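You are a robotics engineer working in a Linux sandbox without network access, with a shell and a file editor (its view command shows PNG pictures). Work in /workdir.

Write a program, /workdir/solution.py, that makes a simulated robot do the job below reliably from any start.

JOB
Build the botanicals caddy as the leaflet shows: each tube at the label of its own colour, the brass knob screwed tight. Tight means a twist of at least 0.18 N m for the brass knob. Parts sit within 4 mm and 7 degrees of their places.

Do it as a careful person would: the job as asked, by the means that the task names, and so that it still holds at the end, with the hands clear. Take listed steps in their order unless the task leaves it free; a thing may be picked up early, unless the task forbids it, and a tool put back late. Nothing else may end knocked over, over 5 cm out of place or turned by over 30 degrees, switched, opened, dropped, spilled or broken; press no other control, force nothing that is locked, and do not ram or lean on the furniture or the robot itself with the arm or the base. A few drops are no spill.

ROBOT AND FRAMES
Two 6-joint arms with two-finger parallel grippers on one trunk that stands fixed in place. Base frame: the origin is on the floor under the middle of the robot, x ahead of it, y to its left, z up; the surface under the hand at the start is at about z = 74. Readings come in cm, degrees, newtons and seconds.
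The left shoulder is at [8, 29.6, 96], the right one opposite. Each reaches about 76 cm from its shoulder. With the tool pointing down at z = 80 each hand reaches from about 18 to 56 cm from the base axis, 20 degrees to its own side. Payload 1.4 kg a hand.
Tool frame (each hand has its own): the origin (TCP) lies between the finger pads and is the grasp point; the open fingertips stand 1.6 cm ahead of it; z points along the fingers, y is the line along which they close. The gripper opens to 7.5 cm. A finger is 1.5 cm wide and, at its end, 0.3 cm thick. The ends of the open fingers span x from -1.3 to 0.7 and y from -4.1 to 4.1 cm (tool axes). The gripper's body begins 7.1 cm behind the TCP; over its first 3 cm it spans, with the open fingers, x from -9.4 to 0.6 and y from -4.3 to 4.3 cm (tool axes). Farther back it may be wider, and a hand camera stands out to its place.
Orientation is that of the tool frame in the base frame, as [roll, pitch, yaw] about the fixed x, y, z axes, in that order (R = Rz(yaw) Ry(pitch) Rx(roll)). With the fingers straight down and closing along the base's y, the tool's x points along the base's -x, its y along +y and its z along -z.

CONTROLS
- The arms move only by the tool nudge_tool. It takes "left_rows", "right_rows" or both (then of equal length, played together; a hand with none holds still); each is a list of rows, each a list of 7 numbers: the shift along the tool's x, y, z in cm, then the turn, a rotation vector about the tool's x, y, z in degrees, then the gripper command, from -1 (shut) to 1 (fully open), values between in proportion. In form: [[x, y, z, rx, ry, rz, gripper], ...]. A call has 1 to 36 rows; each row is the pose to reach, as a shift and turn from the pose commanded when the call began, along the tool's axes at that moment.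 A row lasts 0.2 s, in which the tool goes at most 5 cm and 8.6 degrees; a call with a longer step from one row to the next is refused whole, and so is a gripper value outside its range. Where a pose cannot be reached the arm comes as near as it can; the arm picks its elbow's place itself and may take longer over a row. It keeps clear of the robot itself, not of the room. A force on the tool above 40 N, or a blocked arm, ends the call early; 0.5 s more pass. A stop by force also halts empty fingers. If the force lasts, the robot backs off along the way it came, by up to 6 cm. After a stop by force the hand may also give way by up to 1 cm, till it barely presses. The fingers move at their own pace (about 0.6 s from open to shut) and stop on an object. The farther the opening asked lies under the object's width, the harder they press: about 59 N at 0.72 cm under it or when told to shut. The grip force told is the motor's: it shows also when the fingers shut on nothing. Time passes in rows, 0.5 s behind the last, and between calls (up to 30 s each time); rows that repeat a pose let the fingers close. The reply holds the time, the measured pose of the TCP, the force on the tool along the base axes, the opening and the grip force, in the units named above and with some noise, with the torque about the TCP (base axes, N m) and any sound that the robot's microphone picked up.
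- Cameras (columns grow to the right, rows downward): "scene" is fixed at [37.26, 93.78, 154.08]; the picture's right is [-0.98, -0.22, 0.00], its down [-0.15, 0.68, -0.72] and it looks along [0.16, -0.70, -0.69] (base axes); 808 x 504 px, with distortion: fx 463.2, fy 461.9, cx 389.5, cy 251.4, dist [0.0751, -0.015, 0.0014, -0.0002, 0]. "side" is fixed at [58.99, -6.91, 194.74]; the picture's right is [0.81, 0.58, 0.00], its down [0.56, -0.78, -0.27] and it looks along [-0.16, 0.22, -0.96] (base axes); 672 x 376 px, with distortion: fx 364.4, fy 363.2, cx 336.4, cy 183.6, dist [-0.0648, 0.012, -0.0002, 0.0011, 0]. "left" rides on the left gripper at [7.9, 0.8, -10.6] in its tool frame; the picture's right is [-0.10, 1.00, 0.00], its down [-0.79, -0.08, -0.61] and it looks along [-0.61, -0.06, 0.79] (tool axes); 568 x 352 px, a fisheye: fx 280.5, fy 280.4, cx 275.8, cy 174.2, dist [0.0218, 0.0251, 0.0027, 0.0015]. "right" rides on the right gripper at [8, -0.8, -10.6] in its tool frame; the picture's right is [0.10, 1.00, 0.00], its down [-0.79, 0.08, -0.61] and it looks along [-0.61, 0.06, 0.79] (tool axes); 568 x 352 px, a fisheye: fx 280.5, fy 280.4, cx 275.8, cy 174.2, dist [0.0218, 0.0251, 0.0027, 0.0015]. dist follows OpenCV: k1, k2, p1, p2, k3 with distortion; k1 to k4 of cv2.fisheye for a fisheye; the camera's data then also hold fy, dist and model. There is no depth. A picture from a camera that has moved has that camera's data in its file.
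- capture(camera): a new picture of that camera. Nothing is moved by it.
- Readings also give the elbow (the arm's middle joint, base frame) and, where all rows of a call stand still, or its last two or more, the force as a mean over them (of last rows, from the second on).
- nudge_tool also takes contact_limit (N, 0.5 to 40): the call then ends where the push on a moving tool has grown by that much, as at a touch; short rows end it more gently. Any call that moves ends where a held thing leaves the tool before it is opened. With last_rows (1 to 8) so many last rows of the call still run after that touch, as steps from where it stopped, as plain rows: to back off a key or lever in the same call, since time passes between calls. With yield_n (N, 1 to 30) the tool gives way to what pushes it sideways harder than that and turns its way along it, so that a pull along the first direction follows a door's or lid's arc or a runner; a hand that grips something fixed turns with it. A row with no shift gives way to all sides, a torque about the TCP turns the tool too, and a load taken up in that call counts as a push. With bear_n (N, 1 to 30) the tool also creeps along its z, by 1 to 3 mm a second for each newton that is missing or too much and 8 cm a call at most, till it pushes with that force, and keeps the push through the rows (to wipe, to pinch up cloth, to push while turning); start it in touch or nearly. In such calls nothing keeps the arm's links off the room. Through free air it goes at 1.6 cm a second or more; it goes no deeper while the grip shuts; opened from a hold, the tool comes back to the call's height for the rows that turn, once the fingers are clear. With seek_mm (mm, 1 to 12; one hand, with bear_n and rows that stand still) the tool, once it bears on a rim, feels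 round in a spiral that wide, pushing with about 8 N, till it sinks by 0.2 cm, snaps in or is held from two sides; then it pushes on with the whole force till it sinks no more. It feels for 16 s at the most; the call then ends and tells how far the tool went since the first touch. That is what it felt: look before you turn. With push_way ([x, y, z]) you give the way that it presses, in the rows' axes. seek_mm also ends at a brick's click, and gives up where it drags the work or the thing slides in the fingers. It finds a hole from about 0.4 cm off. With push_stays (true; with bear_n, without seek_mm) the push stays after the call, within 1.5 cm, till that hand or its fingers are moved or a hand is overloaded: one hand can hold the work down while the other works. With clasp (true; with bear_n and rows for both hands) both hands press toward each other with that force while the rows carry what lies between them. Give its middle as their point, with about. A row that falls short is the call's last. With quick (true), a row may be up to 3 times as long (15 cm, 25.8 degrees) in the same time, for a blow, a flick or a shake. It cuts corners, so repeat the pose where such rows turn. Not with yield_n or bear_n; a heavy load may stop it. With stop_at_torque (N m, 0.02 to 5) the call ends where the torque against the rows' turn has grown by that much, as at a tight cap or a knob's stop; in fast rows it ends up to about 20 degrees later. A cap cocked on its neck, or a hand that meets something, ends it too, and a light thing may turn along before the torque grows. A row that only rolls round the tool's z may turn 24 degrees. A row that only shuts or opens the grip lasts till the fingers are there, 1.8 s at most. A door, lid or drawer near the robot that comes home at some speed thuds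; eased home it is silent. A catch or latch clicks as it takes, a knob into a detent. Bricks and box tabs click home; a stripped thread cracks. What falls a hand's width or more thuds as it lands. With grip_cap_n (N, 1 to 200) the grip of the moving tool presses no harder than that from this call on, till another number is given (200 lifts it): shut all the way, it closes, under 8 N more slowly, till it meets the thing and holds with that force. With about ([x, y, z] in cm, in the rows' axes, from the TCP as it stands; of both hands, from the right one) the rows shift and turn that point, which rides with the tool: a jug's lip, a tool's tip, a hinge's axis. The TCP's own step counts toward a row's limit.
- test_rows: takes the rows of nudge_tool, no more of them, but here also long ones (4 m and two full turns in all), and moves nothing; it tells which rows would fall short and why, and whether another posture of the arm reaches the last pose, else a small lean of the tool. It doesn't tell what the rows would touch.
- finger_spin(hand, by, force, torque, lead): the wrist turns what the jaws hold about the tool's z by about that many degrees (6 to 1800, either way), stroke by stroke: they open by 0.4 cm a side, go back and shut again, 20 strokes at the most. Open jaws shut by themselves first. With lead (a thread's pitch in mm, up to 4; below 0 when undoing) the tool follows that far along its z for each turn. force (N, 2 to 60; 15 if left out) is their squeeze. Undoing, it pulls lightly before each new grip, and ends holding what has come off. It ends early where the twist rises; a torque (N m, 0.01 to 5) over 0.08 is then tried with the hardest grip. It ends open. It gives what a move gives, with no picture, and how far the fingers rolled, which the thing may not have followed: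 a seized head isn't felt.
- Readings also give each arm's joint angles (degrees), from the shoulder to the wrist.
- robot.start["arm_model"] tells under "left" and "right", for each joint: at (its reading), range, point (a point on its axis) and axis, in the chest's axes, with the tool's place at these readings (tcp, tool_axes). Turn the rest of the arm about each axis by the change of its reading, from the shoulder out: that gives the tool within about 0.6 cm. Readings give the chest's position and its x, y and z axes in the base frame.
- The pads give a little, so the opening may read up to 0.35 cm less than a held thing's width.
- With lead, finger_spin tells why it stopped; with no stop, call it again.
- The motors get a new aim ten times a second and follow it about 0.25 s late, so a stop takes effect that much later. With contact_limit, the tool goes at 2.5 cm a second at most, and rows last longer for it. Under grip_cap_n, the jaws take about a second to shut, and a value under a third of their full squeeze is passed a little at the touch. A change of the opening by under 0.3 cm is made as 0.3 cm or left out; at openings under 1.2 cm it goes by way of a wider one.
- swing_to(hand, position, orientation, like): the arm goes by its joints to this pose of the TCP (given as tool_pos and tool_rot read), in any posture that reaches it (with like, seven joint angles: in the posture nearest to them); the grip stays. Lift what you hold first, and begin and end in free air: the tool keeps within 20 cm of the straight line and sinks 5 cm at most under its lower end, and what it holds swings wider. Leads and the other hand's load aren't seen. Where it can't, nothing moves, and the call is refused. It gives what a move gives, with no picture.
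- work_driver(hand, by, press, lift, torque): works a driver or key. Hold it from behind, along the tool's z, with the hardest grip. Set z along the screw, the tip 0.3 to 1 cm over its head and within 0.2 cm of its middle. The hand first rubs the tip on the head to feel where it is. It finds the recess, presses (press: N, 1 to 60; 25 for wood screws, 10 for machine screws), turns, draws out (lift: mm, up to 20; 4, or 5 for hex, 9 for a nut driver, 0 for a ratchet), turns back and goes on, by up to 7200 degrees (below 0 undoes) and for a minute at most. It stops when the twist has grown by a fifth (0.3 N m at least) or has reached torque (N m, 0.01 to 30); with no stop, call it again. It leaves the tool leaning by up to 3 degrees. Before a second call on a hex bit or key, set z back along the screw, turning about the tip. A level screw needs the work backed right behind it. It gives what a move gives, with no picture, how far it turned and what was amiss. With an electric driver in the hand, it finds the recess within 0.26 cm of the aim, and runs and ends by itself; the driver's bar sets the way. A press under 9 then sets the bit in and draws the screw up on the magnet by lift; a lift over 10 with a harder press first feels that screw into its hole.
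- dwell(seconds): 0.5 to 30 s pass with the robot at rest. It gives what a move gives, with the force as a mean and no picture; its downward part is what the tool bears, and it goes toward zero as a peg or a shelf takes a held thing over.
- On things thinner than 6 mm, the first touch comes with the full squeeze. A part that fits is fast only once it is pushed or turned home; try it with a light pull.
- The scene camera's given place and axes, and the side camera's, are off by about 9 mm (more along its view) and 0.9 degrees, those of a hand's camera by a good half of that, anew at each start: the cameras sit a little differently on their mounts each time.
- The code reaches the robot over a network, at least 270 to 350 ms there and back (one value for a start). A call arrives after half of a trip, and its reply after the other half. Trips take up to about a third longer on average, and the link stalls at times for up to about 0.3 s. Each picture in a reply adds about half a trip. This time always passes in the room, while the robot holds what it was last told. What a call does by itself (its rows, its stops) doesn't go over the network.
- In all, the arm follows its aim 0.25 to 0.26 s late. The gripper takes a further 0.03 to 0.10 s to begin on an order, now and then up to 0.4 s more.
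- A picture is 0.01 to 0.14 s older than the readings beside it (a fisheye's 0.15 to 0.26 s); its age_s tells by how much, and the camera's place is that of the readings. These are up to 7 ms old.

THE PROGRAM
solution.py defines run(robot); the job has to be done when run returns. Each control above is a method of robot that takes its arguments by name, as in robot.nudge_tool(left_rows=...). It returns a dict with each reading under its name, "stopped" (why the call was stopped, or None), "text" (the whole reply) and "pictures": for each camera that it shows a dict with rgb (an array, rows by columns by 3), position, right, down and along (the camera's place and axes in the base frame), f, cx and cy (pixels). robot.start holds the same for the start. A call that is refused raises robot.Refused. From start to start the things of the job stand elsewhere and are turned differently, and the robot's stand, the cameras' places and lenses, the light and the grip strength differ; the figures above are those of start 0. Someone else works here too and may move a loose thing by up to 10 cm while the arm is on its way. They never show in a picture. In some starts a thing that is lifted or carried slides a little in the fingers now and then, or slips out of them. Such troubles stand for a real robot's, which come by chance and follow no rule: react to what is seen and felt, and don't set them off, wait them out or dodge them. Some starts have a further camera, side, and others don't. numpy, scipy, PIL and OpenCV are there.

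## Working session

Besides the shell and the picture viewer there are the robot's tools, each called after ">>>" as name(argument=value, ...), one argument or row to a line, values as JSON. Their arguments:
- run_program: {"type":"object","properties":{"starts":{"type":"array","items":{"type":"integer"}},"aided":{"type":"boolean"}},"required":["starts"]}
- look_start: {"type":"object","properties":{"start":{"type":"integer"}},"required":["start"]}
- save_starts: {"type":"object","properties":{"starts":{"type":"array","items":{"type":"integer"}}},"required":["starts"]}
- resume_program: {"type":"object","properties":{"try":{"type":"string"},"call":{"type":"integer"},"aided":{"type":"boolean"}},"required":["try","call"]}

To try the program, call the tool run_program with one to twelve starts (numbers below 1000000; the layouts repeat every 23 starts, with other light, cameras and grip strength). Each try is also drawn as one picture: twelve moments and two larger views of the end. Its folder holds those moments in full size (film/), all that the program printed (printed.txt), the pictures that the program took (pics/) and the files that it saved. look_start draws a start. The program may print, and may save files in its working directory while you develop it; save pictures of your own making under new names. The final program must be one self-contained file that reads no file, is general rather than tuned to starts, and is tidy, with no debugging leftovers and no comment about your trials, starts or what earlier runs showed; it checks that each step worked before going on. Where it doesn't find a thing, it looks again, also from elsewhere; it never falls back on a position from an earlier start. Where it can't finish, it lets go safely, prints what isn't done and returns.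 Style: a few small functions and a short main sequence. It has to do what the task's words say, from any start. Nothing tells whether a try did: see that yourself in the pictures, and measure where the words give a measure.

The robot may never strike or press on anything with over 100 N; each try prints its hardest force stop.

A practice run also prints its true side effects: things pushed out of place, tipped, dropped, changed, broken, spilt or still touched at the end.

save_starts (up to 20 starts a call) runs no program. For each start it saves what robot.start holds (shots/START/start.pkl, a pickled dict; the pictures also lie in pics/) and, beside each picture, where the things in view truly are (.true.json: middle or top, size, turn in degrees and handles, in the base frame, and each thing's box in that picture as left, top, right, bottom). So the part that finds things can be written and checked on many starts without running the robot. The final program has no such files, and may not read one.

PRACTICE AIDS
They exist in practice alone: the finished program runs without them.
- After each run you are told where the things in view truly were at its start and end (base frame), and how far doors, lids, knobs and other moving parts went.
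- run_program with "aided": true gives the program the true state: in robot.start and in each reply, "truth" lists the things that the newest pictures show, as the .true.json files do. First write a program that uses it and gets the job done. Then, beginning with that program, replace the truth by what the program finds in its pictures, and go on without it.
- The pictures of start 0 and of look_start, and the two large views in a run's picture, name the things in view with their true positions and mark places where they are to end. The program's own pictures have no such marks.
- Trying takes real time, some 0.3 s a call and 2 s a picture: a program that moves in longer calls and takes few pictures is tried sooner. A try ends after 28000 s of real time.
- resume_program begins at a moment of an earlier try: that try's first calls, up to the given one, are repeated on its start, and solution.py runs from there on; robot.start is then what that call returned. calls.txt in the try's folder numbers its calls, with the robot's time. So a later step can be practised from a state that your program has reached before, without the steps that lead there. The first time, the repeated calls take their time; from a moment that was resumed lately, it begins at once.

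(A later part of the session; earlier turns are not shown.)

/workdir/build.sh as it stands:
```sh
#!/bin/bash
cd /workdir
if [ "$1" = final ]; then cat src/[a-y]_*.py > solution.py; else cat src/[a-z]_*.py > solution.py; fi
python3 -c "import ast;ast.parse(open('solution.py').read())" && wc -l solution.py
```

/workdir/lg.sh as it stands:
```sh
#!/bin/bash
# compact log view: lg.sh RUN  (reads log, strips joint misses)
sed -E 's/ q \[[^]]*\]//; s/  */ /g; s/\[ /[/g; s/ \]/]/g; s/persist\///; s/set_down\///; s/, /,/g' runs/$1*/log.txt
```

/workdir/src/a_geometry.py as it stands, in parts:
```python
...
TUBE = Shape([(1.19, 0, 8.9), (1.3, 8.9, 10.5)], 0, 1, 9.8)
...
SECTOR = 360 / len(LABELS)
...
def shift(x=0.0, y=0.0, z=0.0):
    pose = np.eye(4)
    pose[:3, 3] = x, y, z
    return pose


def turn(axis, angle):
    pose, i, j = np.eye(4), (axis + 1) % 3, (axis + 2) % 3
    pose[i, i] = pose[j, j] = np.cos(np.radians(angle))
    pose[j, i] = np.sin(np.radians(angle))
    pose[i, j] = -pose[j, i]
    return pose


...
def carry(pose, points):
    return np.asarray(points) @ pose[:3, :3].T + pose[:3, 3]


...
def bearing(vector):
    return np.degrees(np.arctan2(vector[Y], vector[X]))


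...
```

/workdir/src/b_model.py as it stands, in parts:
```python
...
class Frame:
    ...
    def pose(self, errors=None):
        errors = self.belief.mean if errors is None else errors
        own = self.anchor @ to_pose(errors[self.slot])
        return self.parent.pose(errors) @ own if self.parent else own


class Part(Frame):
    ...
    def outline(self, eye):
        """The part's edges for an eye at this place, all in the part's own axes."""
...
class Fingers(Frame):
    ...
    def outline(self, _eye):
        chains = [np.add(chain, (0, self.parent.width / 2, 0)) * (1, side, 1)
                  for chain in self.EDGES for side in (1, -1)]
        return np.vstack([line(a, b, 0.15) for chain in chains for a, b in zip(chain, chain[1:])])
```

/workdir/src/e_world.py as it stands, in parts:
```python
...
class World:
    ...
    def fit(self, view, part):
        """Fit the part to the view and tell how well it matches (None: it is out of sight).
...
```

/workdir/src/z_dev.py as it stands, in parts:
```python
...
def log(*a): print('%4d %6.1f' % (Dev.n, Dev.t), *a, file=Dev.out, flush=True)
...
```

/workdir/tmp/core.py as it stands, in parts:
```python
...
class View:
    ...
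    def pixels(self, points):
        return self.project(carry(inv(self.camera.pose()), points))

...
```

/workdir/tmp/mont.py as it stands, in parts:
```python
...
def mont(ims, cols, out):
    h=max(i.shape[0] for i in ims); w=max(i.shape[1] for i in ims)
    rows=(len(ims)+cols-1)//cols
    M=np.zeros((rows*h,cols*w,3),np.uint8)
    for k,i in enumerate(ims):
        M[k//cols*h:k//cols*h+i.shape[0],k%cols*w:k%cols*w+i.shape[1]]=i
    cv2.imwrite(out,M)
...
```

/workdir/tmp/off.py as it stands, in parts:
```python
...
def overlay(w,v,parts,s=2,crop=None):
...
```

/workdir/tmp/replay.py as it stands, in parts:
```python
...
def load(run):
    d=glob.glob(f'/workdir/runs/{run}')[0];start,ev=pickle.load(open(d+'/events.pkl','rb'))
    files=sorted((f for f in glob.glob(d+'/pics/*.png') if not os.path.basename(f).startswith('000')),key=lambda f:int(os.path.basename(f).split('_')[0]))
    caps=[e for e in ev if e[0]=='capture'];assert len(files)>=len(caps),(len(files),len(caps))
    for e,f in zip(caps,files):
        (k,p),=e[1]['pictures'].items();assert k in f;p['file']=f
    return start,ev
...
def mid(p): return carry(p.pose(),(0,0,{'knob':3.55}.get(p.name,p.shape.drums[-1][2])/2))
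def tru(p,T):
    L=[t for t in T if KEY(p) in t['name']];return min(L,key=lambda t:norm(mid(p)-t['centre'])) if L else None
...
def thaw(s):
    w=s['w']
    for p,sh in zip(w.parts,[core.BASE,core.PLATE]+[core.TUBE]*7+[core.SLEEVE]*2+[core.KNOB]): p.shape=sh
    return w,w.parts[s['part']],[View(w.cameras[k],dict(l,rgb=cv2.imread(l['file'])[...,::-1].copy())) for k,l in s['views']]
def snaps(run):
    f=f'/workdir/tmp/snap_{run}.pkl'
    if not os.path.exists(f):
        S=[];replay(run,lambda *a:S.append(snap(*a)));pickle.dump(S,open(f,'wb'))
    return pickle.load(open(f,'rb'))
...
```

```bash
cd /workdir; ./lg.sh 010_start57 | awk '/PLAN right purple/{f=1} f{print; n++} n>26{exit}' | cut -c1-190; echo; ./lg.sh 010_start62 | awk '/PLAN left knob/{f=1} f{print; n++} n>50{exit}' | cut -c1-170 | grep -v "track guide"
```

```text
 165 354.3 PLAN right purple tube cost 3.6 tilt 70
 166 364.6 r build/fit_part/pick_up/travel 26 [70.3 -4.7 90.1] miss [0.05 0.2 0.7] F [1.2,-0.1,2.7] [-0.04,0.11,0.02] w 4.78
 167 364.6 track purple tube ok 0.64 0.65 at [72.67 -3.64 79.79] tilt 0.2 | err [0.5 0.25 -0.11] tt 0
 168 367.4 r build/fit_part/pick_up/move 7 [72.2 -4.1 85.7] miss [0.03 -0.22 -0.13] F [-9.6,-3.3,1.4] [0.04,-0.07,-0.01] w 4.78
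 169 367.4 track purple tube ok 0.54 0.60 at [72.66 -3.54 79.78] tilt 0.2 | err [0.49 0.34 -0.11] tt 0
 170 370.1 r build/fit_part/pick_up/move 6 [72.5 -3.9 84.9] miss [0.26 0.14 0.56] F [-6.1,-2.6,1.1] [-0.02,-0.03,-0.01] w 4.78
 171 371.3 r build/fit_part/pick_up/trim 2 [72.2 -3.8 84.4] miss [0.08 -0.03 0.06] F [-0.3,0.5,0.1] [-0.01,-0.08,-0.03] w 4.78
 172 373.1 r build/fit_part/pick_up/grip 1 [72.2 -3.8 84.3] F [-2.5,-2.0,1.6] [-0.06,0.04,0.01] w 2.47
 173 375.7 r build/fit_part/pick_up/move 9 [72.1 -3.8 86.5] miss [-0.13 -0.05 -0.81] F [-0.8,-0.4,-2.1] [0.0,-0.05,0.02] w 2.47
 174 381.9 r build/fit_part/travel 27 [43.1 -1.5 91.9] miss [-0.18 -0.13 -0.72] F [0.8,-0.4,1.5] [-0.05,0.06,0.02] w 2.47
 176 381.9 track base ok 0.58 0.34 0.65 0.31 at [44.66 4.93 81.2] tilt 0.1 | err [-0.64 -0.07 0.1] tt 0 yawerr 0.8
 176 381.9 track purple tube ok 0.36 0.57 0.47 0.51 at [42.86 -1.27 87.49] tilt 3.5 | err [-0.09 0.1 -0.3] tt 1
 177 385.2 r build/fit_part/enter/lower/move 5 [43.5 -1. 91.6] miss [-0.2 -0.05 -0.2] F [0.7,0.4,2.1] [-0.04,0.09,-0.01] w 2.47
 179 385.2 track base ok 0.61 0.41 0.66 0.29 at [44.63 4.95 81.19] tilt 0.1 | err [-0.67 -0.05 0.09] tt 0 yawerr 0.8
 179 385.2 track guide plate ok 0.67 0.57 0.70 0.54 at [44.6 5.01 81.5] tilt 0.2 | err [-0.04 0.25 0.02] tt 0 yawerr 0.6
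 179 385.2 track purple tube ok 0.39 0.66 0.49 0.45 at [43.63 -0.87 87.] tilt 0.3 | err [-0.11 0.07 -0.29] tt 2
 180 388.4 r build/fit_part/enter/lower/move 4 [43.6 -1. 91.1] miss [-0.08 0.01 -0.01] F [-0.5,0.3,1.3] [-0.05,0.04,-0.04] w 2.47
 181 389.7 r build/fit_part/enter/trim 2 [43.6 -1. 91.1] miss [-0.05 0.01 -0.05] F [0.0,-1.1,1.1] [-0.01,0.0,0.03] w 2.47
 182 391.0 r build/fit_part/enter/trim 2 [43.6 -1. 91.1] miss [-0.03 -0.02 -0.09] F [0.2,-0.5,0.9] [-0.03,0.02,-0.02] w 2.47
 183 392.2 r build/fit_part/enter/trim 2 [43.6 -1. 91.1] miss [-0.02 -0.02 -0.07] F [-1.0,-0.4,0.3] [-0.05,0.02,0.03] w 2.47
 184 393.5 r build/fit_part/enter/trim 2 [43.6 -1. 91.1] miss [-0.01 -0.06 -0.08] F [-0.9,-0.8,0.1] [-0.05,-0.03,-0.01] w 2.47
 185 396.3 r build/fit_part/enter/lower/move 10 [43.9 -0.8 90.2] miss [0.29 0.15 0.65] F [-0.6,0.5,0.5] [-0.01,-0.01,-0.03] w 2.47
 186 400.1 r build/fit_part/enter/lower/move 15 [44.9 -0.5 89.7] miss [1.22 0.53 3.41] F [-3.4,-2.2,5.9] [-0.16,0.05,-0.02] w 2.47
 187 401.4 r build/fit_part/enter/trim 2 [44.9 -0.4 89.7] miss [0.53 -0.11 0.78] F [-1.0,-1.1,4.2] [-0.18,0.09,-0.11] w 2.47
 188 402.6 r build/fit_part/enter/trim 2 [44.8 -0.3 89.6] miss [0.44 -0.06 0.77] F [-1.9,-2.8,6.7] [-0.21,0.06,-0.09] w 2.47
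 189 403.8 r build/fit_part/enter/trim 2 [44.8 -0.3 89.6] miss [0.37 0.01 0.76] F [-1.3,-2.9,5.3] [-0.18,-0.04,-0.13] w 2.47
 190 405.1 r build/fit_part/enter/trim 2 [44.7 -0.3 89.5] miss [0.34 0.01 0.75] F [-1.3,-4.0,5.3] [-0.19,-0.08,-0.1] w 2.47

 357 727.8 PLAN left knob cost 5.6 tilt 55
 358 734.2 l build/fit_part/pick_up/travel 26 [72. 23.1 82.1] miss [0.16 0.44 0.54] F [0.7,-0.5,2.1] [0.02,0.08,-0.01] w 5.4
 359 734.2 track knob ok 0.45 0.47 at [74.75 22.57 75.77] tilt 0.3 | err [0.73 -1.01 -0.09] tt 0
 360 737.1 l build/fit_part/pick_up/move 7 [74.1 22.9 77.8] miss [-0.14 -0.02 -0.31] F [-6.6,1.1,1.2] [0.01,-0.04,0.0] w 5.4
 361 737.1 track knob ok 0.45 0.48 at [74.72 22.58 75.78] tilt 0.4 | err [0.71 -1.01 -0.08] tt 0
 362 739.5 l build/fit_part/pick_up/move 5 [74.3 22.8 77.2] miss [0.15 0.02 0.46] F [-0.2,0.1,1.1] [-0.03,0.0,0.0] w 5.4
 363 740.7 l build/fit_part/pick_up/trim 2 [74.1 22.6 76.8] miss [-0.08 -0.07 -0.28] F [-4.1,1.1,1.9] [0.02,-0.05,0.01] w 5.4
 364 742.0 l build/fit_part/pick_up/grip 1 [74.1 22.5 76.8] F [0.0,1.0,1.6] [0.0,0.09,0.0] w 3.1
 365 744.6 l build/fit_part/pick_up/move 9 [73.2 22.6 77.4] miss [-0.96 0.06 -2.38] F [5.8,-0.1,-2.6] [0.03,0.05,-0.01] w 3.1
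 366 751.3 l build/fit_part/travel 29 [46.4 -1.6 93.3] miss [-0.23 0.06 -0.04] F [3.3,-1.2,-2.8] [0.02,0.03,-0.07] w 3.07
 368 751.3 track base ok 0.31 0.60 0.45 0.55 at [46.64 -2.68 81.16] tilt 0.1 | err [-0.26 -1.48 0.06] tt 0 yawerr -0.9
 368 751.3 track knob ok 0.39 -0.07 0.43 -0.07 at [46.87 -1.75 91.92] tilt 0.3 | err [0.54 0.53 0.16] tt 2
 369 754.7 l build/fit_part/enter/lower/move 6 [46. -2.1 91.6] miss [-0.28 0.37 -0.86] F [0.0,1.1,0.9] [0.03,0.09,-0.02] w 3.07
 371 754.7 track base ok - 0.61 - 0.61 at [46.67 -2.63 81.16] tilt 0.1 | err [-0.23 -1.43 0.06] tt 0 yawerr -0.9
 371 754.7 track knob ok 0.41 0.04 0.41 0.05 at [46.37 -2.2 90.14] tilt 1.8 | err [0.51 0.48 0.08] tt 0
 372 757.8 l build/fit_part/enter/lower/move 4 [46.3 -2.2 91.8] miss [-0.06 0.06 -0.05] F [1.1,-1.7,-1.1] [0.0,0.04,0.0] w 3.07
 373 759.0 l build/fit_part/enter/trim 2 [46.3 -2.4 91.9] miss [-0.03 -0.04 0.06] F [2.4,-1.6,-0.4] [0.01,0.07,0.05] w 3.07
 374 762.1 l build/fit_part/enter/lower/move 11 [46.8 -2.8 91.5] miss [0.51 -0.43 1.26] F [-1.1,0.7,4.0] [0.08,0.14,-0.01] w 3.07
 375 764.1 l build/fit_part/enter/lower/move 6 [46.2 -2.3 93.] miss [-0.15 0.03 -0.24] F [-0.5,0.5,-3.6] [-0.01,-0.02,0.02] w 3.07
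 376 765.7 l build/fit_part/enter/lower/move 4 [46.4 -2.4 92.3] miss [0.19 -0. -0.09] F [-2.1,1.3,-1.7] [0.06,0.04,-0.02] w 3.07
 378 765.7 track base ok 0.22 0.58 0.20 0.58 at [46.67 -2.56 81.16] tilt 0.1 | err [-0.23 -1.36 0.06] tt 0 yawerr -0.9
 378 765.7 track knob ok 0.41 0.15 0.42 0.16 at [46.76 -2.66 90.93] tilt 0.3 | err [0.58 0.48 0.07] tt 1
 379 769.0 l build/fit_part/enter/lower/move 4 [46.4 -2.3 91.9] miss [0.02 -0. 0.1] F [0.0,-0.2,0.1] [0.02,0.08,0.02] w 3.07
 380 772.0 l build/fit_part/enter/lower/move 11 [46.8 -2.7 91.5] miss [0.48 -0.42 1.26] F [-0.2,0.3,3.1] [0.07,0.12,-0.01] w 3.07
 381 774.0 l build/fit_part/enter/lower/move 6 [46.4 -2.4 93.2] miss [0.09 -0.02 -0.] F [-0.3,0.2,-4.4] [-0.01,-0.05,0.0] w 3.07
 382 775.9 l build/fit_part/enter/lower/move 5 [46.4 -2.4 92.4] miss [0.03 -0.09 0.02] F [-1.3,0.1,0.4] [0.1,0.06,0.0] w 3.07
 384 775.9 track base ok 0.21 0.59 0.16 0.60 at [46.67 -2.53 81.16] tilt 0.1 | err [-0.23 -1.33 0.06] tt 0 yawerr -0.9
 384 775.9 track knob ok 0.40 0.17 0.40 0.18 at [46.73 -2.57 91.05] tilt 0.3 | err [0.46 0.33 0.09] tt 2
 385 779.3 l build/fit_part/enter/lower/move 5 [46.3 -2.3 91.7] miss [-0.05 0.03 -0.08] F [-1.6,1.1,0.3] [0.05,0.01,0.0] w 3.07
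 386 780.5 l build/fit_part/enter/trim 2 [46.3 -2.3 91.8] miss [-0. 0.06 -0.04] F [-1.7,-0.7,-0.1] [0.01,0.03,0.02] w 3.07
 387 783.4 l build/fit_part/enter/lower/move 10 [46.7 -2.6 91.5] miss [0.38 -0.35 1.26] F [-0.9,0.0,2.5] [0.08,0.08,0.0] w 3.07
 388 785.4 l build/fit_part/enter/lower/move 6 [46.3 -2.3 93.3] miss [-0.06 0.02 0.02] F [-0.8,0.4,-3.0] [0.0,-0.05,0.01] w 3.07
 389 787.2 l build/fit_part/enter/lower/move 5 [46.3 -2.4 92.4] miss [-0.01 -0.09 -0.01] F [-0.8,0.4,-0.1] [-0.03,-0.06,0.07] w 3.07
 391 787.2 track base ok 0.23 0.59 0.26 0.59 at [46.65 -2.5 81.16] tilt 0.1 | err [-0.25 -1.3 0.06] tt 0 yawerr -0.9
 391 787.2 track knob ok 0.40 0.23 0.40 0.23 at [46.67 -2.56 91.01] tilt 0.2 | err [0.52 0.32 0.05] tt 2
 392 790.5 l build/fit_part/enter/lower/move 4 [46.3 -2.3 92.] miss [0.03 -0. 0.14] F [0.7,-1.0,0.0] [0.09,0.05,0.02] w 3.07
 393 793.5 l build/fit_part/enter/lower/move 11 [46.8 -2.6 91.5] miss [0.46 -0.36 1.29] F [-0.2,0.9,3.0] [0.1,0.1,0.02] w 3.07
 394 795.5 l build/fit_part/enter/lower/move 6 [46.4 -2.3 93.1] miss [0.06 0. -0.1] F [0.4,0.3,-3.3] [0.0,-0.02,-0.01] w 3.07
 394 795.5 TROUBLE the knob doesn't go in
 395 799.7 TROUBLE the knob is not in the fingers
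 395 799.7 l build/fit_part/survey/go_lookout/travel 24 [32.2 25. 97.4] miss [4.52 -6.77 -0.42] F [-0.1,-1.3,-1.9] [0.0,-0.07,0.07] w 0.0
 395 799.7 !! stopped in row 17 (left hand): the held thing left the tool; the commanded pose is now the measured one ['heard: thud','stopped in row 17 (left hand): the h
 396 800.9 l withdraw/grip 1 [32.3 25. 97.3] F [0.0,-0.2,0.5] [0.03,0.02,0.01] w 1.0
 397 804.1 l withdraw/go_lookout/travel 12 [28.4 32. 97.7] miss [0.59 -0.03 0.23] F [-1.4,-1.2,-1.0] [-0.02,-0.03,0.05] w 1.0
 398 805.2 r withdraw/grip 1 [40.6 -19.4 93.2] F [-0.3,0.1,-0.1] [0.01,0.02,-0.01] w 7.46
 399 810.4 r withdraw/go_lookout/travel 22 [27.9 -32.2 97.8] miss [0.05 -0.14 0.32] F [0.6,0.3,-1.8] [0.04,-0.02,0.01] w 7.46
 399 810.4 errors left [-0.74 -0.22 -0.23 -1.87 1.98 0.41 -0.13 0.01 -0.11 -0.45 -0.08 -0.41 0. 0.69 1.67 2.23 2.78 0.01 -0.14 0. -0. -0.01 -0.07 0.02 0. -0. -0. -0. -0.0
```

```bash
cd /workdir; cat > lg.sh <<'E'
#!/bin/bash
# compact log view: lg.sh RUN [from to]
sed -E 's/ q \[[^]]*\]//; s/  */ /g; s/\[ /[/g; s/ \]/]/g; s/persist\///; s/set_down\///; s/build\///; s/fit_part\///; s/, /,/g; s/; the commanded pose.*//; s/\] \[-?[0-9.]+,-?[0-9.]+,(-?[0-9.]+)\] w/] \1 w/' runs/$1*/log.txt | awk -v a=${2:-0} -v b=${3:-9999} '$1>=a && $1<=b' | cut -c1-170
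E
git add -A src build.sh lg.sh >/dev/null; git -c user.name=a -c user.email=a@b commit -qm r010; cd tmp; rm -f snap_008*; export OMP_NUM_THREADS=1; (python3 replay.py 010_start49 010_start56 010_start57 & python3 replay.py 010_start60 010_start62 010_start68; wait); cd ..; ./lg.sh 010_start57 191 215; cat tmp/t9.py
```

```text
Looking again: the knob is not where it should be.
Looking again: the base is not where it should be.
Looking again: the base is not where it should be.
Looking again: the base is not where it should be.
Looking again: the base is not where it should be.
Looking again: the base is not where it should be.
Stopping: the base is not where it should be.
Not done: tightening.
010_start60 134 512
Looking again: the yellow tube doesn't sit right.
Looking again: the yellow tube is not where it should be.
Looking again: the yellow tube is not where it should be.
Looking again: the knob doesn't go in.
Stopping: slip.
Not done: knob, tightening.
010_start62 152 391
Looking again: the base is not where it should be.
Looking again: the base is not where it should be.
Looking again: the base is not where it should be.
Looking again: the base is not where it should be.
Looking again: the base is not where it should be.
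Stopping: the base is not where it should be.
Not done: tightening.
010_start68 133 546
Looking again: the base is not where it should be.
Looking again: the base is not where it should be.
Looking again: the base is not where it should be.
Looking again: the base is not where it should be.
Looking again: the base is not where it should be.
Looking again: the base is not where it should be.
Stopping: the base is not where it should be.
Not done: tightening.
010_start49 129 397
Looking again: slip.
Looking again: the guide plate is not where it should be.
Looking again: the knob is not where it should be.
Looking again: the knob is not where it should be.
Looking again: the knob is not where it should be.
Looking again: the knob is not where it should be.
Looking again: the knob is not where it should be.
Stopping: the knob is not where it should be.
Not done: knob, tightening.
010_start56 164 467
Looking again: the sleeve is not where it should be.
Looking again: the base is not where it should be.
Looking again: the base is not where it should be.
Looking again: the base is not where it should be.
Looking again: the base is not where it should be.
Looking again: the base is not where it should be.
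Stopping: the base is not where it should be.
Not done: tightening.
010_start57 137 388
 191 411.3 r enter/lower/move 27 [43.8 -0.8 85.1] miss [0.11 0.33 0.35] F [0.7,0.4,4.0] 0.03 w 2.47
 192 412.8 r lower/move 3 [43.8 -0.9 85.4] miss [0.22 0.03 0.61] F [0.9,1.0,-2.2] -0.06 w 2.47
 193 414.0 r let_go/grip 1 [43.8 -1. 85.2] F [0.6,1.3,-1.9] -0.01 w 3.55
 194 416.2 r let_go/move 7 [43.6 -1.2 88.] miss [-0.19 -0.24 -0.23] F [0.3,-0.4,-1.9] 0.01 w 3.55
 196 416.2 track base ok 0.61 0.50 0.63 0.45 at [44.65 4.97 81.18] tilt 0.1 | err [-0.65 -0.03 0.08] tt 0 yawerr 0.8
 196 416.2 track purple tube ok 0.48 0.24 0.52 0.24 at [44.06 -0.7 80.58] tilt 1.7 | err [0.21 0.02 -0.6] tt 9
 196 416.2 PLAN right pink tube cost 0.9 tilt 35
 197 425.3 r pick_up/travel 23 [51.2 -29.1 89.6] miss [-1.07 -0.13 -1.25] F [-0.9,-0.8,1.5] -0.02 w 4.76
 198 425.3 track pink tube ok 0.50 0.53 at [53.85 -28.27 79.87] tilt 0.1 | err [0.41 -0.04 -0.02] tt 0
 199 428.1 r pick_up/move 7 [53.2 -28.9 85.9] miss [-0.14 -0.2 -0.28] F [1.4,-0.1,1.9] 0.04 w 4.76
 200 428.1 track pink tube ok 0.51 0.52 at [53.83 -28.29 79.86] tilt 0.2 | err [0.4 -0.05 -0.03] tt 0
 201 430.8 r pick_up/move 6 [53.3 -28.5 84.7] miss [-0.08 -0.04 -0.02] F [-0.8,0.3,1.8] -0.03 w 4.76
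 202 432.0 r pick_up/grip 1 [53.3 -28.4 84.7] F [1.1,-0.7,2.3] -0.05 w 2.48
 203 434.7 r pick_up/move 9 [52.8 -28.4 87.5] miss [-0.5 0. -0.2] F [0.0,0.0,-2.0] -0.01 w 2.47
 204 441.4 r travel 29 [49.5 5.7 93.1] miss [-0.46 0.36 -0.09] F [0.7,0.8,2.3] 0.0 w 2.47
 206 441.4 track base ok 0.58 0.29 0.62 0.26 at [44.61 4.98 81.19] tilt 0.2 | err [-0.69 -0.02 0.09] tt 0 yawerr 0.8
 206 441.4 track pink tube ok 0.60 0.49 0.42 0.34 at [49.71 5.91 88.38] tilt 2.4 | err [0.1 -0.17 0.29] tt 2
 207 444.8 r enter/lower/move 6 [50. 5.5 91.7] miss [-0.08 0.11 -0.19] F [1.0,1.4,1.0] -0.03 w 2.47
 209 444.8 track base ok 0.59 0.08 0.61 -0.03 at [44.6 5. 81.18] tilt 0.2 | err [-0.7 0. 0.08] tt 0 yawerr 0.8
 209 444.8 track guide plate ok 0.58 -0.20 0.58 -0.25 at [44.56 5.07 81.5] tilt 0.2 | err [-0.04 0.26 0.01] tt 0 yawerr 1.6
 209 444.8 track pink tube ok 0.55 0.52 0.49 0.39 at [50.27 5.57 86.92] tilt 0.8 | err [0.07 -0.14 0.34] tt 0
 210 448.0 r enter/lower/move 4 [50. 5.3 91.] miss [-0.04 -0.03 -0.32] F [3.6,2.7,-0.3] 0.02 w 2.47
 211 449.3 r enter/trim 2 [50. 5.3 91.] miss [-0.07 -0.07 -0.05] F [1.4,0.3,-2.1] 0.02 w 2.47
 212 450.5 r enter/trim 2 [50.1 5.4 91.1] miss [0.01 0.02 0.13] F [4.3,3.9,-0.6] 0.02 w 2.47
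 213 451.8 r enter/trim 2 [50. 5.3 91.] miss [-0.07 -0.07 -0.06] F [2.5,2.3,-0.4] 0.01 w 2.47
 214 453.2 r enter/trim 2 [50. 5.4 91.1] miss [-0.06 0.02 0.08] F [3.6,1.8,-0.6] 0.04 w 2.47
 215 456.0 r enter/lower/move 10 [50. 5.4 89.4] miss [-0.05 -0.02 -0.32] F [0.5,-0.3,1.4] -0.03 w 2.47
from replay import *
ims=[]
def show(r,cond,k=0):
    s=[s for s in snaps(r) if cond(s)][k];w,p,V=thaw(s)
    for v in V:
        if v.camera.parent: im=overlay(w,v,[w.base,w.plate,p],2)[:560,230:900][::-1,::-1].copy();cv2.putText(im,'%s %d %s'%(r,s['n'],p.name),(3,20),0,.6,(0,0,255),2);ims.append(cv2.resize(im,None,fx=.8,fy=.8,interpolation=cv2.INTER_AREA))
show('008_start2',lambda s:2<=s['part']<9 and 'enter' in s['where'],8)
show('008_start4',lambda s:not s['ok'],0)
show('008_start9',lambda s:not s['ok'],0)
mont(ims,3,'a.png')bash: git: command not found
bash: git: command not found
```

```bash
cd /workdir; mkdir -p bak; cp -r src bak/src010; cd tmp; cat > ov.py <<'E'
"""ov.py run:call[:partname] ...  overlays after each track at that call"""
from replay import *
ims=[]
for a in sys.argv[1:]:
    r,n,*nm=a.split(':');r=r.replace('s','_start') if '_' not in r else r
    s=[s for s in snaps(r) if s['n']==int(n) and (not nm or nm[0] in s['w'].parts[s['part']].name)][-1];w,p,V=thaw(s)
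    for v in V:
        if not v.camera.parent: continue
        c=v.pixels(carry(p.pose(),[(0,0,min(p.shape.drums[-1][2]/2,4))]))[0];d=norm(v.camera.pose()[:3,3]-mid(p));S=min(max(d*1.0/max(p.shape.drums[-1][2],2*p.shape.drums[0][0],7),1),5)
        im=overlay(w,v,[w.base,p],S);im=cv2.getRectSubPix(im,(400,400),(float(c.real*S),float(c.imag*S)))[::-1,::-1].copy()
        cv2.putText(im,'%s %d %s %s'%(r[-2:],s['n'],p.name,v.camera.parent.side),(3,20),0,.6,(0,0,255),2);ims.append(im)
mont(ims,4,'a.png')
E
python3 ov.py 010s62:371 010s56:395 010s60:333 010s57:179 010s57:196 010s49:357 010s68:506 010s56:274
```

```text
(no output)
```

View /workdir/tmp/a.png

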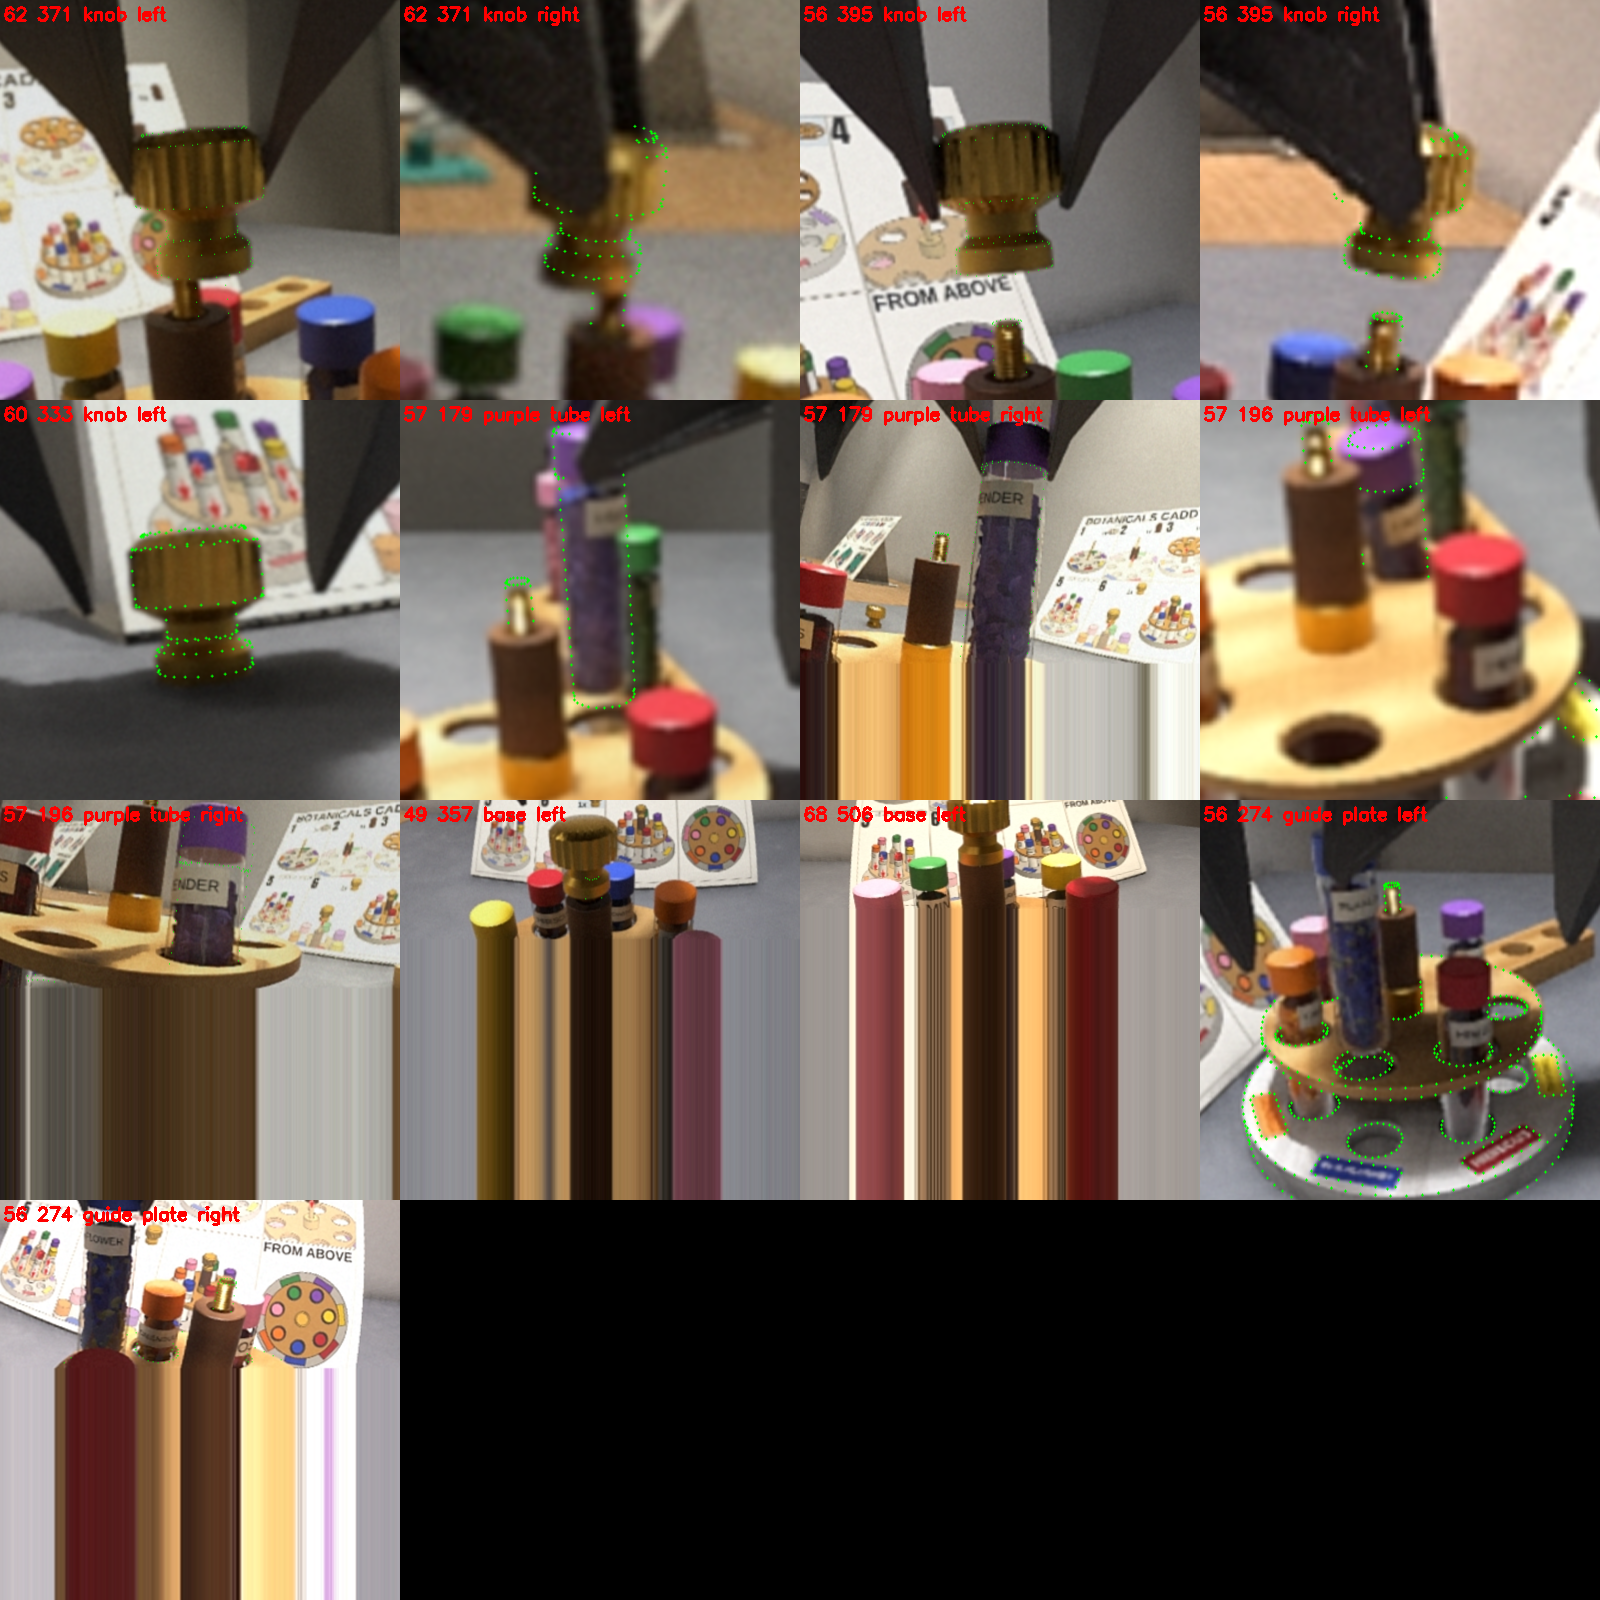

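```bash
cd /workdir; ./lg.sh 010_start62 0 200 | grep -E "track|TROUBLE|fit " | sed -E 's/ at \[[^]]*\]//; s/track //' | awk '!/ok .* .* .* .* .* .* .* .* tilt/ || /base|yellow/' | head -70; ls runs/010_start62/pics | head -8
```

```text
 0 0.0 fit left fingers 0.95 [-0.14 0.19 0.55 0.3 0.04 0.33]
 0 0.0 fit right fingers 0.73 [-0.07 -0.3 0.44 0.49 0.08 -0.17]
 8 17.1 base ok 0.77 0.77 tilt 0.0 | err [0.5 -0.31 0.] tt 0 yawerr 0.1
 10 21.6 base ok 0.82 0.83 tilt 0.0 | err [0.58 -0.39 -0.] tt 0 yawerr 0.1
 12 27.6 base ok 0.78 0.78 tilt 0.0 | err [0.59 -0.38 -0.] tt 0 yawerr 0.1
 14 32.7 base ok 0.78 0.78 tilt 0.0 | err [0.64 -0.41 -0.] tt 0 yawerr 0.1
 17 42.6 base ok 0.80 0.80 tilt 0.0 | err [0.38 -0.64 -0.01] tt 0 yawerr -0.3
 19 47.0 base ok 0.79 0.79 tilt 0.0 | err [0.37 -0.64 -0.] tt 0 yawerr -0.3
 21 53.1 base ok 0.76 0.76 tilt 0.0 | err [0.33 -0.7 -0.] tt 0 yawerr -0.4
 23 58.1 base ok 0.84 0.84 tilt 0.0 | err [0.33 -0.7 -0.] tt 0 yawerr -0.4
 30 69.0 base ok 0.87 0.79 0.78 0.77 0.87 0.79 0.78 0.77 tilt 0.0 | err [0.31 -0.7 -0.] tt 0 yawerr -0.3
 33 93.5 sleeve ok 0.80 0.82 tilt 0.2 | err [0.33 -0.49 -0.09] tt 0
 35 96.3 sleeve ok 0.81 0.82 tilt 0.1 | err [0.36 -0.51 -0.09] tt 0
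 41 108.8 base ok 0.39 0.71 0.41 0.71 tilt 0.0 | err [0.4 -1.01 0.05] tt 0 yawerr -0.8
 41 108.8 sleeve ok 0.80 0.48 0.84 0.47 tilt 1.3 | err [0.1 -0.05 0.04] tt 1
 44 112.6 base ok 0.48 0.71 0.71 0.71 tilt 0.0 | err [0.39 -1.09 0.05] tt 0 yawerr -1.1
 44 112.6 sleeve ok 0.69 0.59 0.73 0.58 tilt 0.9 | err [0.05 0.02 -0.01] tt 1
 52 124.7 base ok 0.59 0.70 0.63 0.69 tilt 0.1 | err [0.39 -1.11 0.05] tt 0 yawerr -1.0
 52 124.7 sleeve ok 0.75 0.65 0.80 0.67 tilt 0.3 | err [0.05 0.03 -0.12] tt 0
 62 142.9 base ok 0.81 0.71 0.82 0.71 tilt 0.1 | err [0.4 -1.18 0.05] tt 0 yawerr -0.8
 62 142.9 sleeve ok 0.78 0.62 0.79 0.62 tilt 1.0 | err [0.09 -0.07 -0.02] tt 0
 64 150.2 guide plate ok 0.85 0.85 tilt 0.0 | err [0.55 0.02 -0.02] tt 0 yawerr -1.0
 66 153.0 guide plate ok 0.80 0.80 tilt 0.0 | err [0.58 0.01 -0.03] tt 0 yawerr -1.0
 72 165.0 base ok 0.75 0.64 - 0.67 tilt 0.1 | err [0.36 -1.21 0.05] tt 0 yawerr -0.9
 72 165.0 guide plate ok 0.78 0.57 0.78 0.57 tilt 0.6 | err [0. -0.01 0.02] tt 1 yawerr -1.8
 75 168.1 base ok 0.73 0.69 0.74 0.70 tilt 0.1 | err [0.37 -1.25 0.05] tt 0 yawerr -0.9
 75 168.1 guide plate ok 0.78 0.64 0.78 0.64 tilt 1.0 | err [-0.02 0.03 0.04] tt 1 yawerr -1.8
 82 181.2 base ok 0.59 0.58 0.60 0.57 tilt 0.1 | err [0.38 -1.28 0.05] tt 0 yawerr -0.9
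 82 181.2 guide plate ok 0.74 0.61 0.75 0.61 tilt 0.3 | err [0.03 -0.14 0.04] tt 0 yawerr -1.5
 84 189.5 sleeve ok 0.81 0.81 tilt 0.2 | err [0.9 -0.05 -0.13] tt 0
 86 192.5 sleeve ok 0.72 0.72 tilt 0.1 | err [0.94 -0.05 -0.14] tt 0
 93 207.0 base ok 0.61 0.60 0.62 0.57 tilt 0.1 | err [0.35 -1.26 0.07] tt 0 yawerr -0.9
 93 207.0 sleeve ok 0.85 0.58 0.86 0.59 tilt 1.3 | err [0.12 -0.09 0.03] tt 1
 96 210.2 base ok 0.62 0.60 0.62 0.60 tilt 0.1 | err [0.33 -1.25 0.07] tt 0 yawerr -1.0
 96 210.2 guide plate ok 0.76 0.65 0.76 0.65 tilt 0.3 | err [0.04 -0.16 0.05] tt 0 yawerr -1.5
 96 210.2 sleeve ok 0.84 0.59 0.84 0.61 tilt 0.2 | err [0.13 -0.07 0.07] tt 1
 103 222.9 base ok 0.44 0.61 0.45 0.61 tilt 0.1 | err [0.33 -1.27 0.07] tt 0 yawerr -1.0
 103 222.9 sleeve ok 0.73 0.44 0.71 0.44 tilt 0.4 | err [0.05 -0.02 -0.04] tt 0
 106 237.3 purple tube ok 0.57 0.57 tilt 0.3 | err [-0.22 -0.35 -0.04] tt 0
 108 240.2 purple tube ok 0.52 0.52 tilt 0.1 | err [-0.25 -0.37 -0.04] tt 0
 115 253.9 base ok 0.63 0.51 0.63 0.52 tilt 0.1 | err [0.29 -1.28 0.07] tt 0 yawerr -1.0
 115 253.9 purple tube ok 0.43 0.65 0.46 0.59 tilt 0.8 | err [0.26 -0.01 -0.1] tt 0
 118 257.3 base ok 0.61 0.34 0.62 0.35 tilt 0.1 | err [0.26 -1.3 0.07] tt 0 yawerr -1.1
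 118 257.3 guide plate ok 0.59 0.33 0.60 0.39 tilt 0.1 | err [0.03 -0.08 0.08] tt 0 yawerr -1.7
 118 257.3 purple tube ok 0.27 0.69 0.49 0.64 tilt 3.1 | err [0.19 -0.29 -0.01] tt 1
 135 284.1 base ok 0.58 0.32 0.60 0.28 tilt 0.1 | err [0.22 -1.41 0.07] tt 0 yawerr -1.3
 135 284.1 purple tube ok 0.56 - 0.56 -0.01 tilt 0.6 | err [0.21 -0.11 -0.04] tt 0
 137 293.9 yellow tube ok 0.64 0.65 tilt 0.5 | err [-0.33 0.28 -0.02] tt 0
 139 296.7 yellow tube ok 0.51 0.52 tilt 0.5 | err [-0.34 0.3 -0.02] tt 0
 145 309.2 base ok 0.60 0.44 0.61 0.43 tilt 0.1 | err [0.25 -1.39 0.08] tt 0 yawerr -1.3
 145 309.2 yellow tube ok 0.37 0.54 0.41 0.55 tilt 1.4 | err [0.11 -0.13 -0.06] tt 1
 148 312.4 base ok 0.59 0.41 0.60 0.41 tilt 0.1 | err [0.27 -1.4 0.07] tt 0 yawerr -1.2
 148 312.4 guide plate ok 0.64 0.46 0.64 0.46 tilt 0.1 | err [-0.06 -0.08 0.07] tt 0 yawerr -1.7
 148 312.4 yellow tube ok 0.45 0.53 0.51 0.54 tilt 0.5 | err [0.15 -0.16 -0.05] tt 1
 162 335.9 base ok 0.61 0.47 0.61 0.46 tilt 0.1 | err [0.3 -1.38 0.07] tt 0 yawerr -1.2
 162 335.9 yellow tube ok 0.36 0.21 0.36 0.20 tilt 1.6 | err [0.19 -0.29 0.54] tt 0
 162 335.9 TROUBLE the yellow tube doesn't sit right
 168 348.4 base ok 0.62 0.61 0.51 0.55 0.68 0.61 0.50 0.55 tilt 0.1 | err [0.29 -1.24 0.07] tt 0 yawerr -1.1
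 168 348.4 yellow tube ok 0.55 0.01 -0.04 - 0.61 0.01 -0.05 - tilt 2.6 | err [-0.08 0.15 0.82] tt 0
 171 363.6 yellow tube ok 0.52 0.55 tilt 1.8 | err [-0.05 0.07 0.67] tt 0
 173 366.4 yellow tube LOST 0.32 0.34 tilt 1.8 | err [-0.05 0.07 0.67] tt 0
 173 366.4 TROUBLE the yellow tube is not where it should be
 179 378.1 base ok 0.67 0.61 0.52 0.57 0.68 0.61 0.51 0.57 tilt 0.1 | err [0.29 -1.21 0.06] tt 0 yawerr -1.0
 179 378.1 yellow tube ok 0.61 0.02 -0.00 - 0.61 0.02 -0.01 - tilt 1.7 | err [-0.07 0.1 0.67] tt 0
 182 393.1 yellow tube ok 0.56 0.56 tilt 1.5 | err [-0.06 0.06 0.6] tt 0
 184 396.1 yellow tube LOST 0.19 0.23 tilt 1.5 | err [-0.06 0.06 0.6] tt 0
 184 396.1 TROUBLE the yellow tube is not where it should be
 190 408.0 base ok 0.67 0.61 0.51 0.56 0.68 0.61 0.50 0.57 tilt 0.1 | err [0.29 -1.21 0.05] tt 0 yawerr -1.0
 190 408.0 yellow tube ok 0.62 0.02 -0.01 - 0.63 0.02 -0.01 - tilt 1.4 | err [-0.07 0.08 0.6] tt 0
 193 422.9 yellow tube ok 0.62 0.61 tilt 1.3 | err [-0.07 0.05 0.57] tt 0
000_left.json
000_left.png
000_right.json
000_right.png
000_scene.json
000_scene.png
000_side.json
000_side.png
```

```bash
cd /workdir/tmp; cat > m1.py <<'E'
"""independent camera-pose measurements against truth"""
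from replay import *
from multiprocessing import Pool
def one(r):
    out=[];last={}
    for s in snaps(r):
        w=s['w'];p=w.parts[s['part']]
        if p.parent is not None or not s['ok']: continue
        w,p,V=thaw(s);t=tru(p,s['T']);m0=w.belief.mean.copy()
        if t is None or t['tilt']>0 or norm(mid(p)-t['centre'])>3: continue
        for v in V:
            a=v.camera.parent
            if not a or norm(last.get((a.side,s['part']),0)-a.joints)<0.5: continue
            if norm(v.camera.pose()[:3,3]-mid(p))>(45 if p is w.base else 25): continue
            sl=v.camera.slot;P0=np.diag(np.square([.3,.3,.3,.8,.8,.8]));C=np.zeros((len(m0),)*2);C[np.ix_(sl,sl)]=P0
            w.belief.state=m0.copy(),C
            m=w.fit(v,p)
            if not m or m<0.45: continue
            if p is w.base and w.plate.parent is p and len(w.outline(v,p))<120: continue
            last[a.side,s['part']]=a.joints
            P=w.belief.cov[np.ix_(sl,sl)];H=inv(P)-inv(P0);H=(H+H.T)/2
            d=w.belief.mean[sl]-m0[sl]
            dd=np.linalg.solve(H+0.02*inv(P0),inv(P)@d);w.belief.mean[sl]=m0[sl]+dd
            Pp=p.pose();T=shift(*t['centre'][:2],74+0.6*(p.shape is TUBE))
            if p.shape.hole: T=T@turn(Z,bearing(Pp[:3,0])-((bearing(Pp[:3,0])-t['yaw']+90+SECTOR/2)%SECTOR-SECTOR/2))
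            else: T=T@turn(Z,bearing(Pp[:3,0]))
            out.append(dict(n=s['n'],side=a.side,q=a.joints,way=a.way,lev=a.levers,mount=v.camera.anchor,rel=inv(Pp)@v.camera.pose(),T=T,H=H,part=s['part'],m=m,load=a.load.name if a.load else None,F=a.reply[a.side+'_force'],M=a.reply[a.side+'_moment'],cam0=m0[sl],where=s['where']))
    return r,out
if __name__=='__main__':
    with Pool(2) as P: D=dict(P.map(one,sys.argv[1:]))
    pickle.dump(D,open('meas.pkl','wb'));print({k:len(v) for k,v in D.items()})
E
export OMP_NUM_THREADS=1; time python3 m1.py 010_start{49,56,57,60,62,68}
```

```text
{'010_start49': 40, '010_start56': 48, '010_start57': 40, '010_start60': 38, '010_start62': 38, '010_start68': 40}
real	0m22.939s
user	0m43.105s
sys	0m1.331s
```

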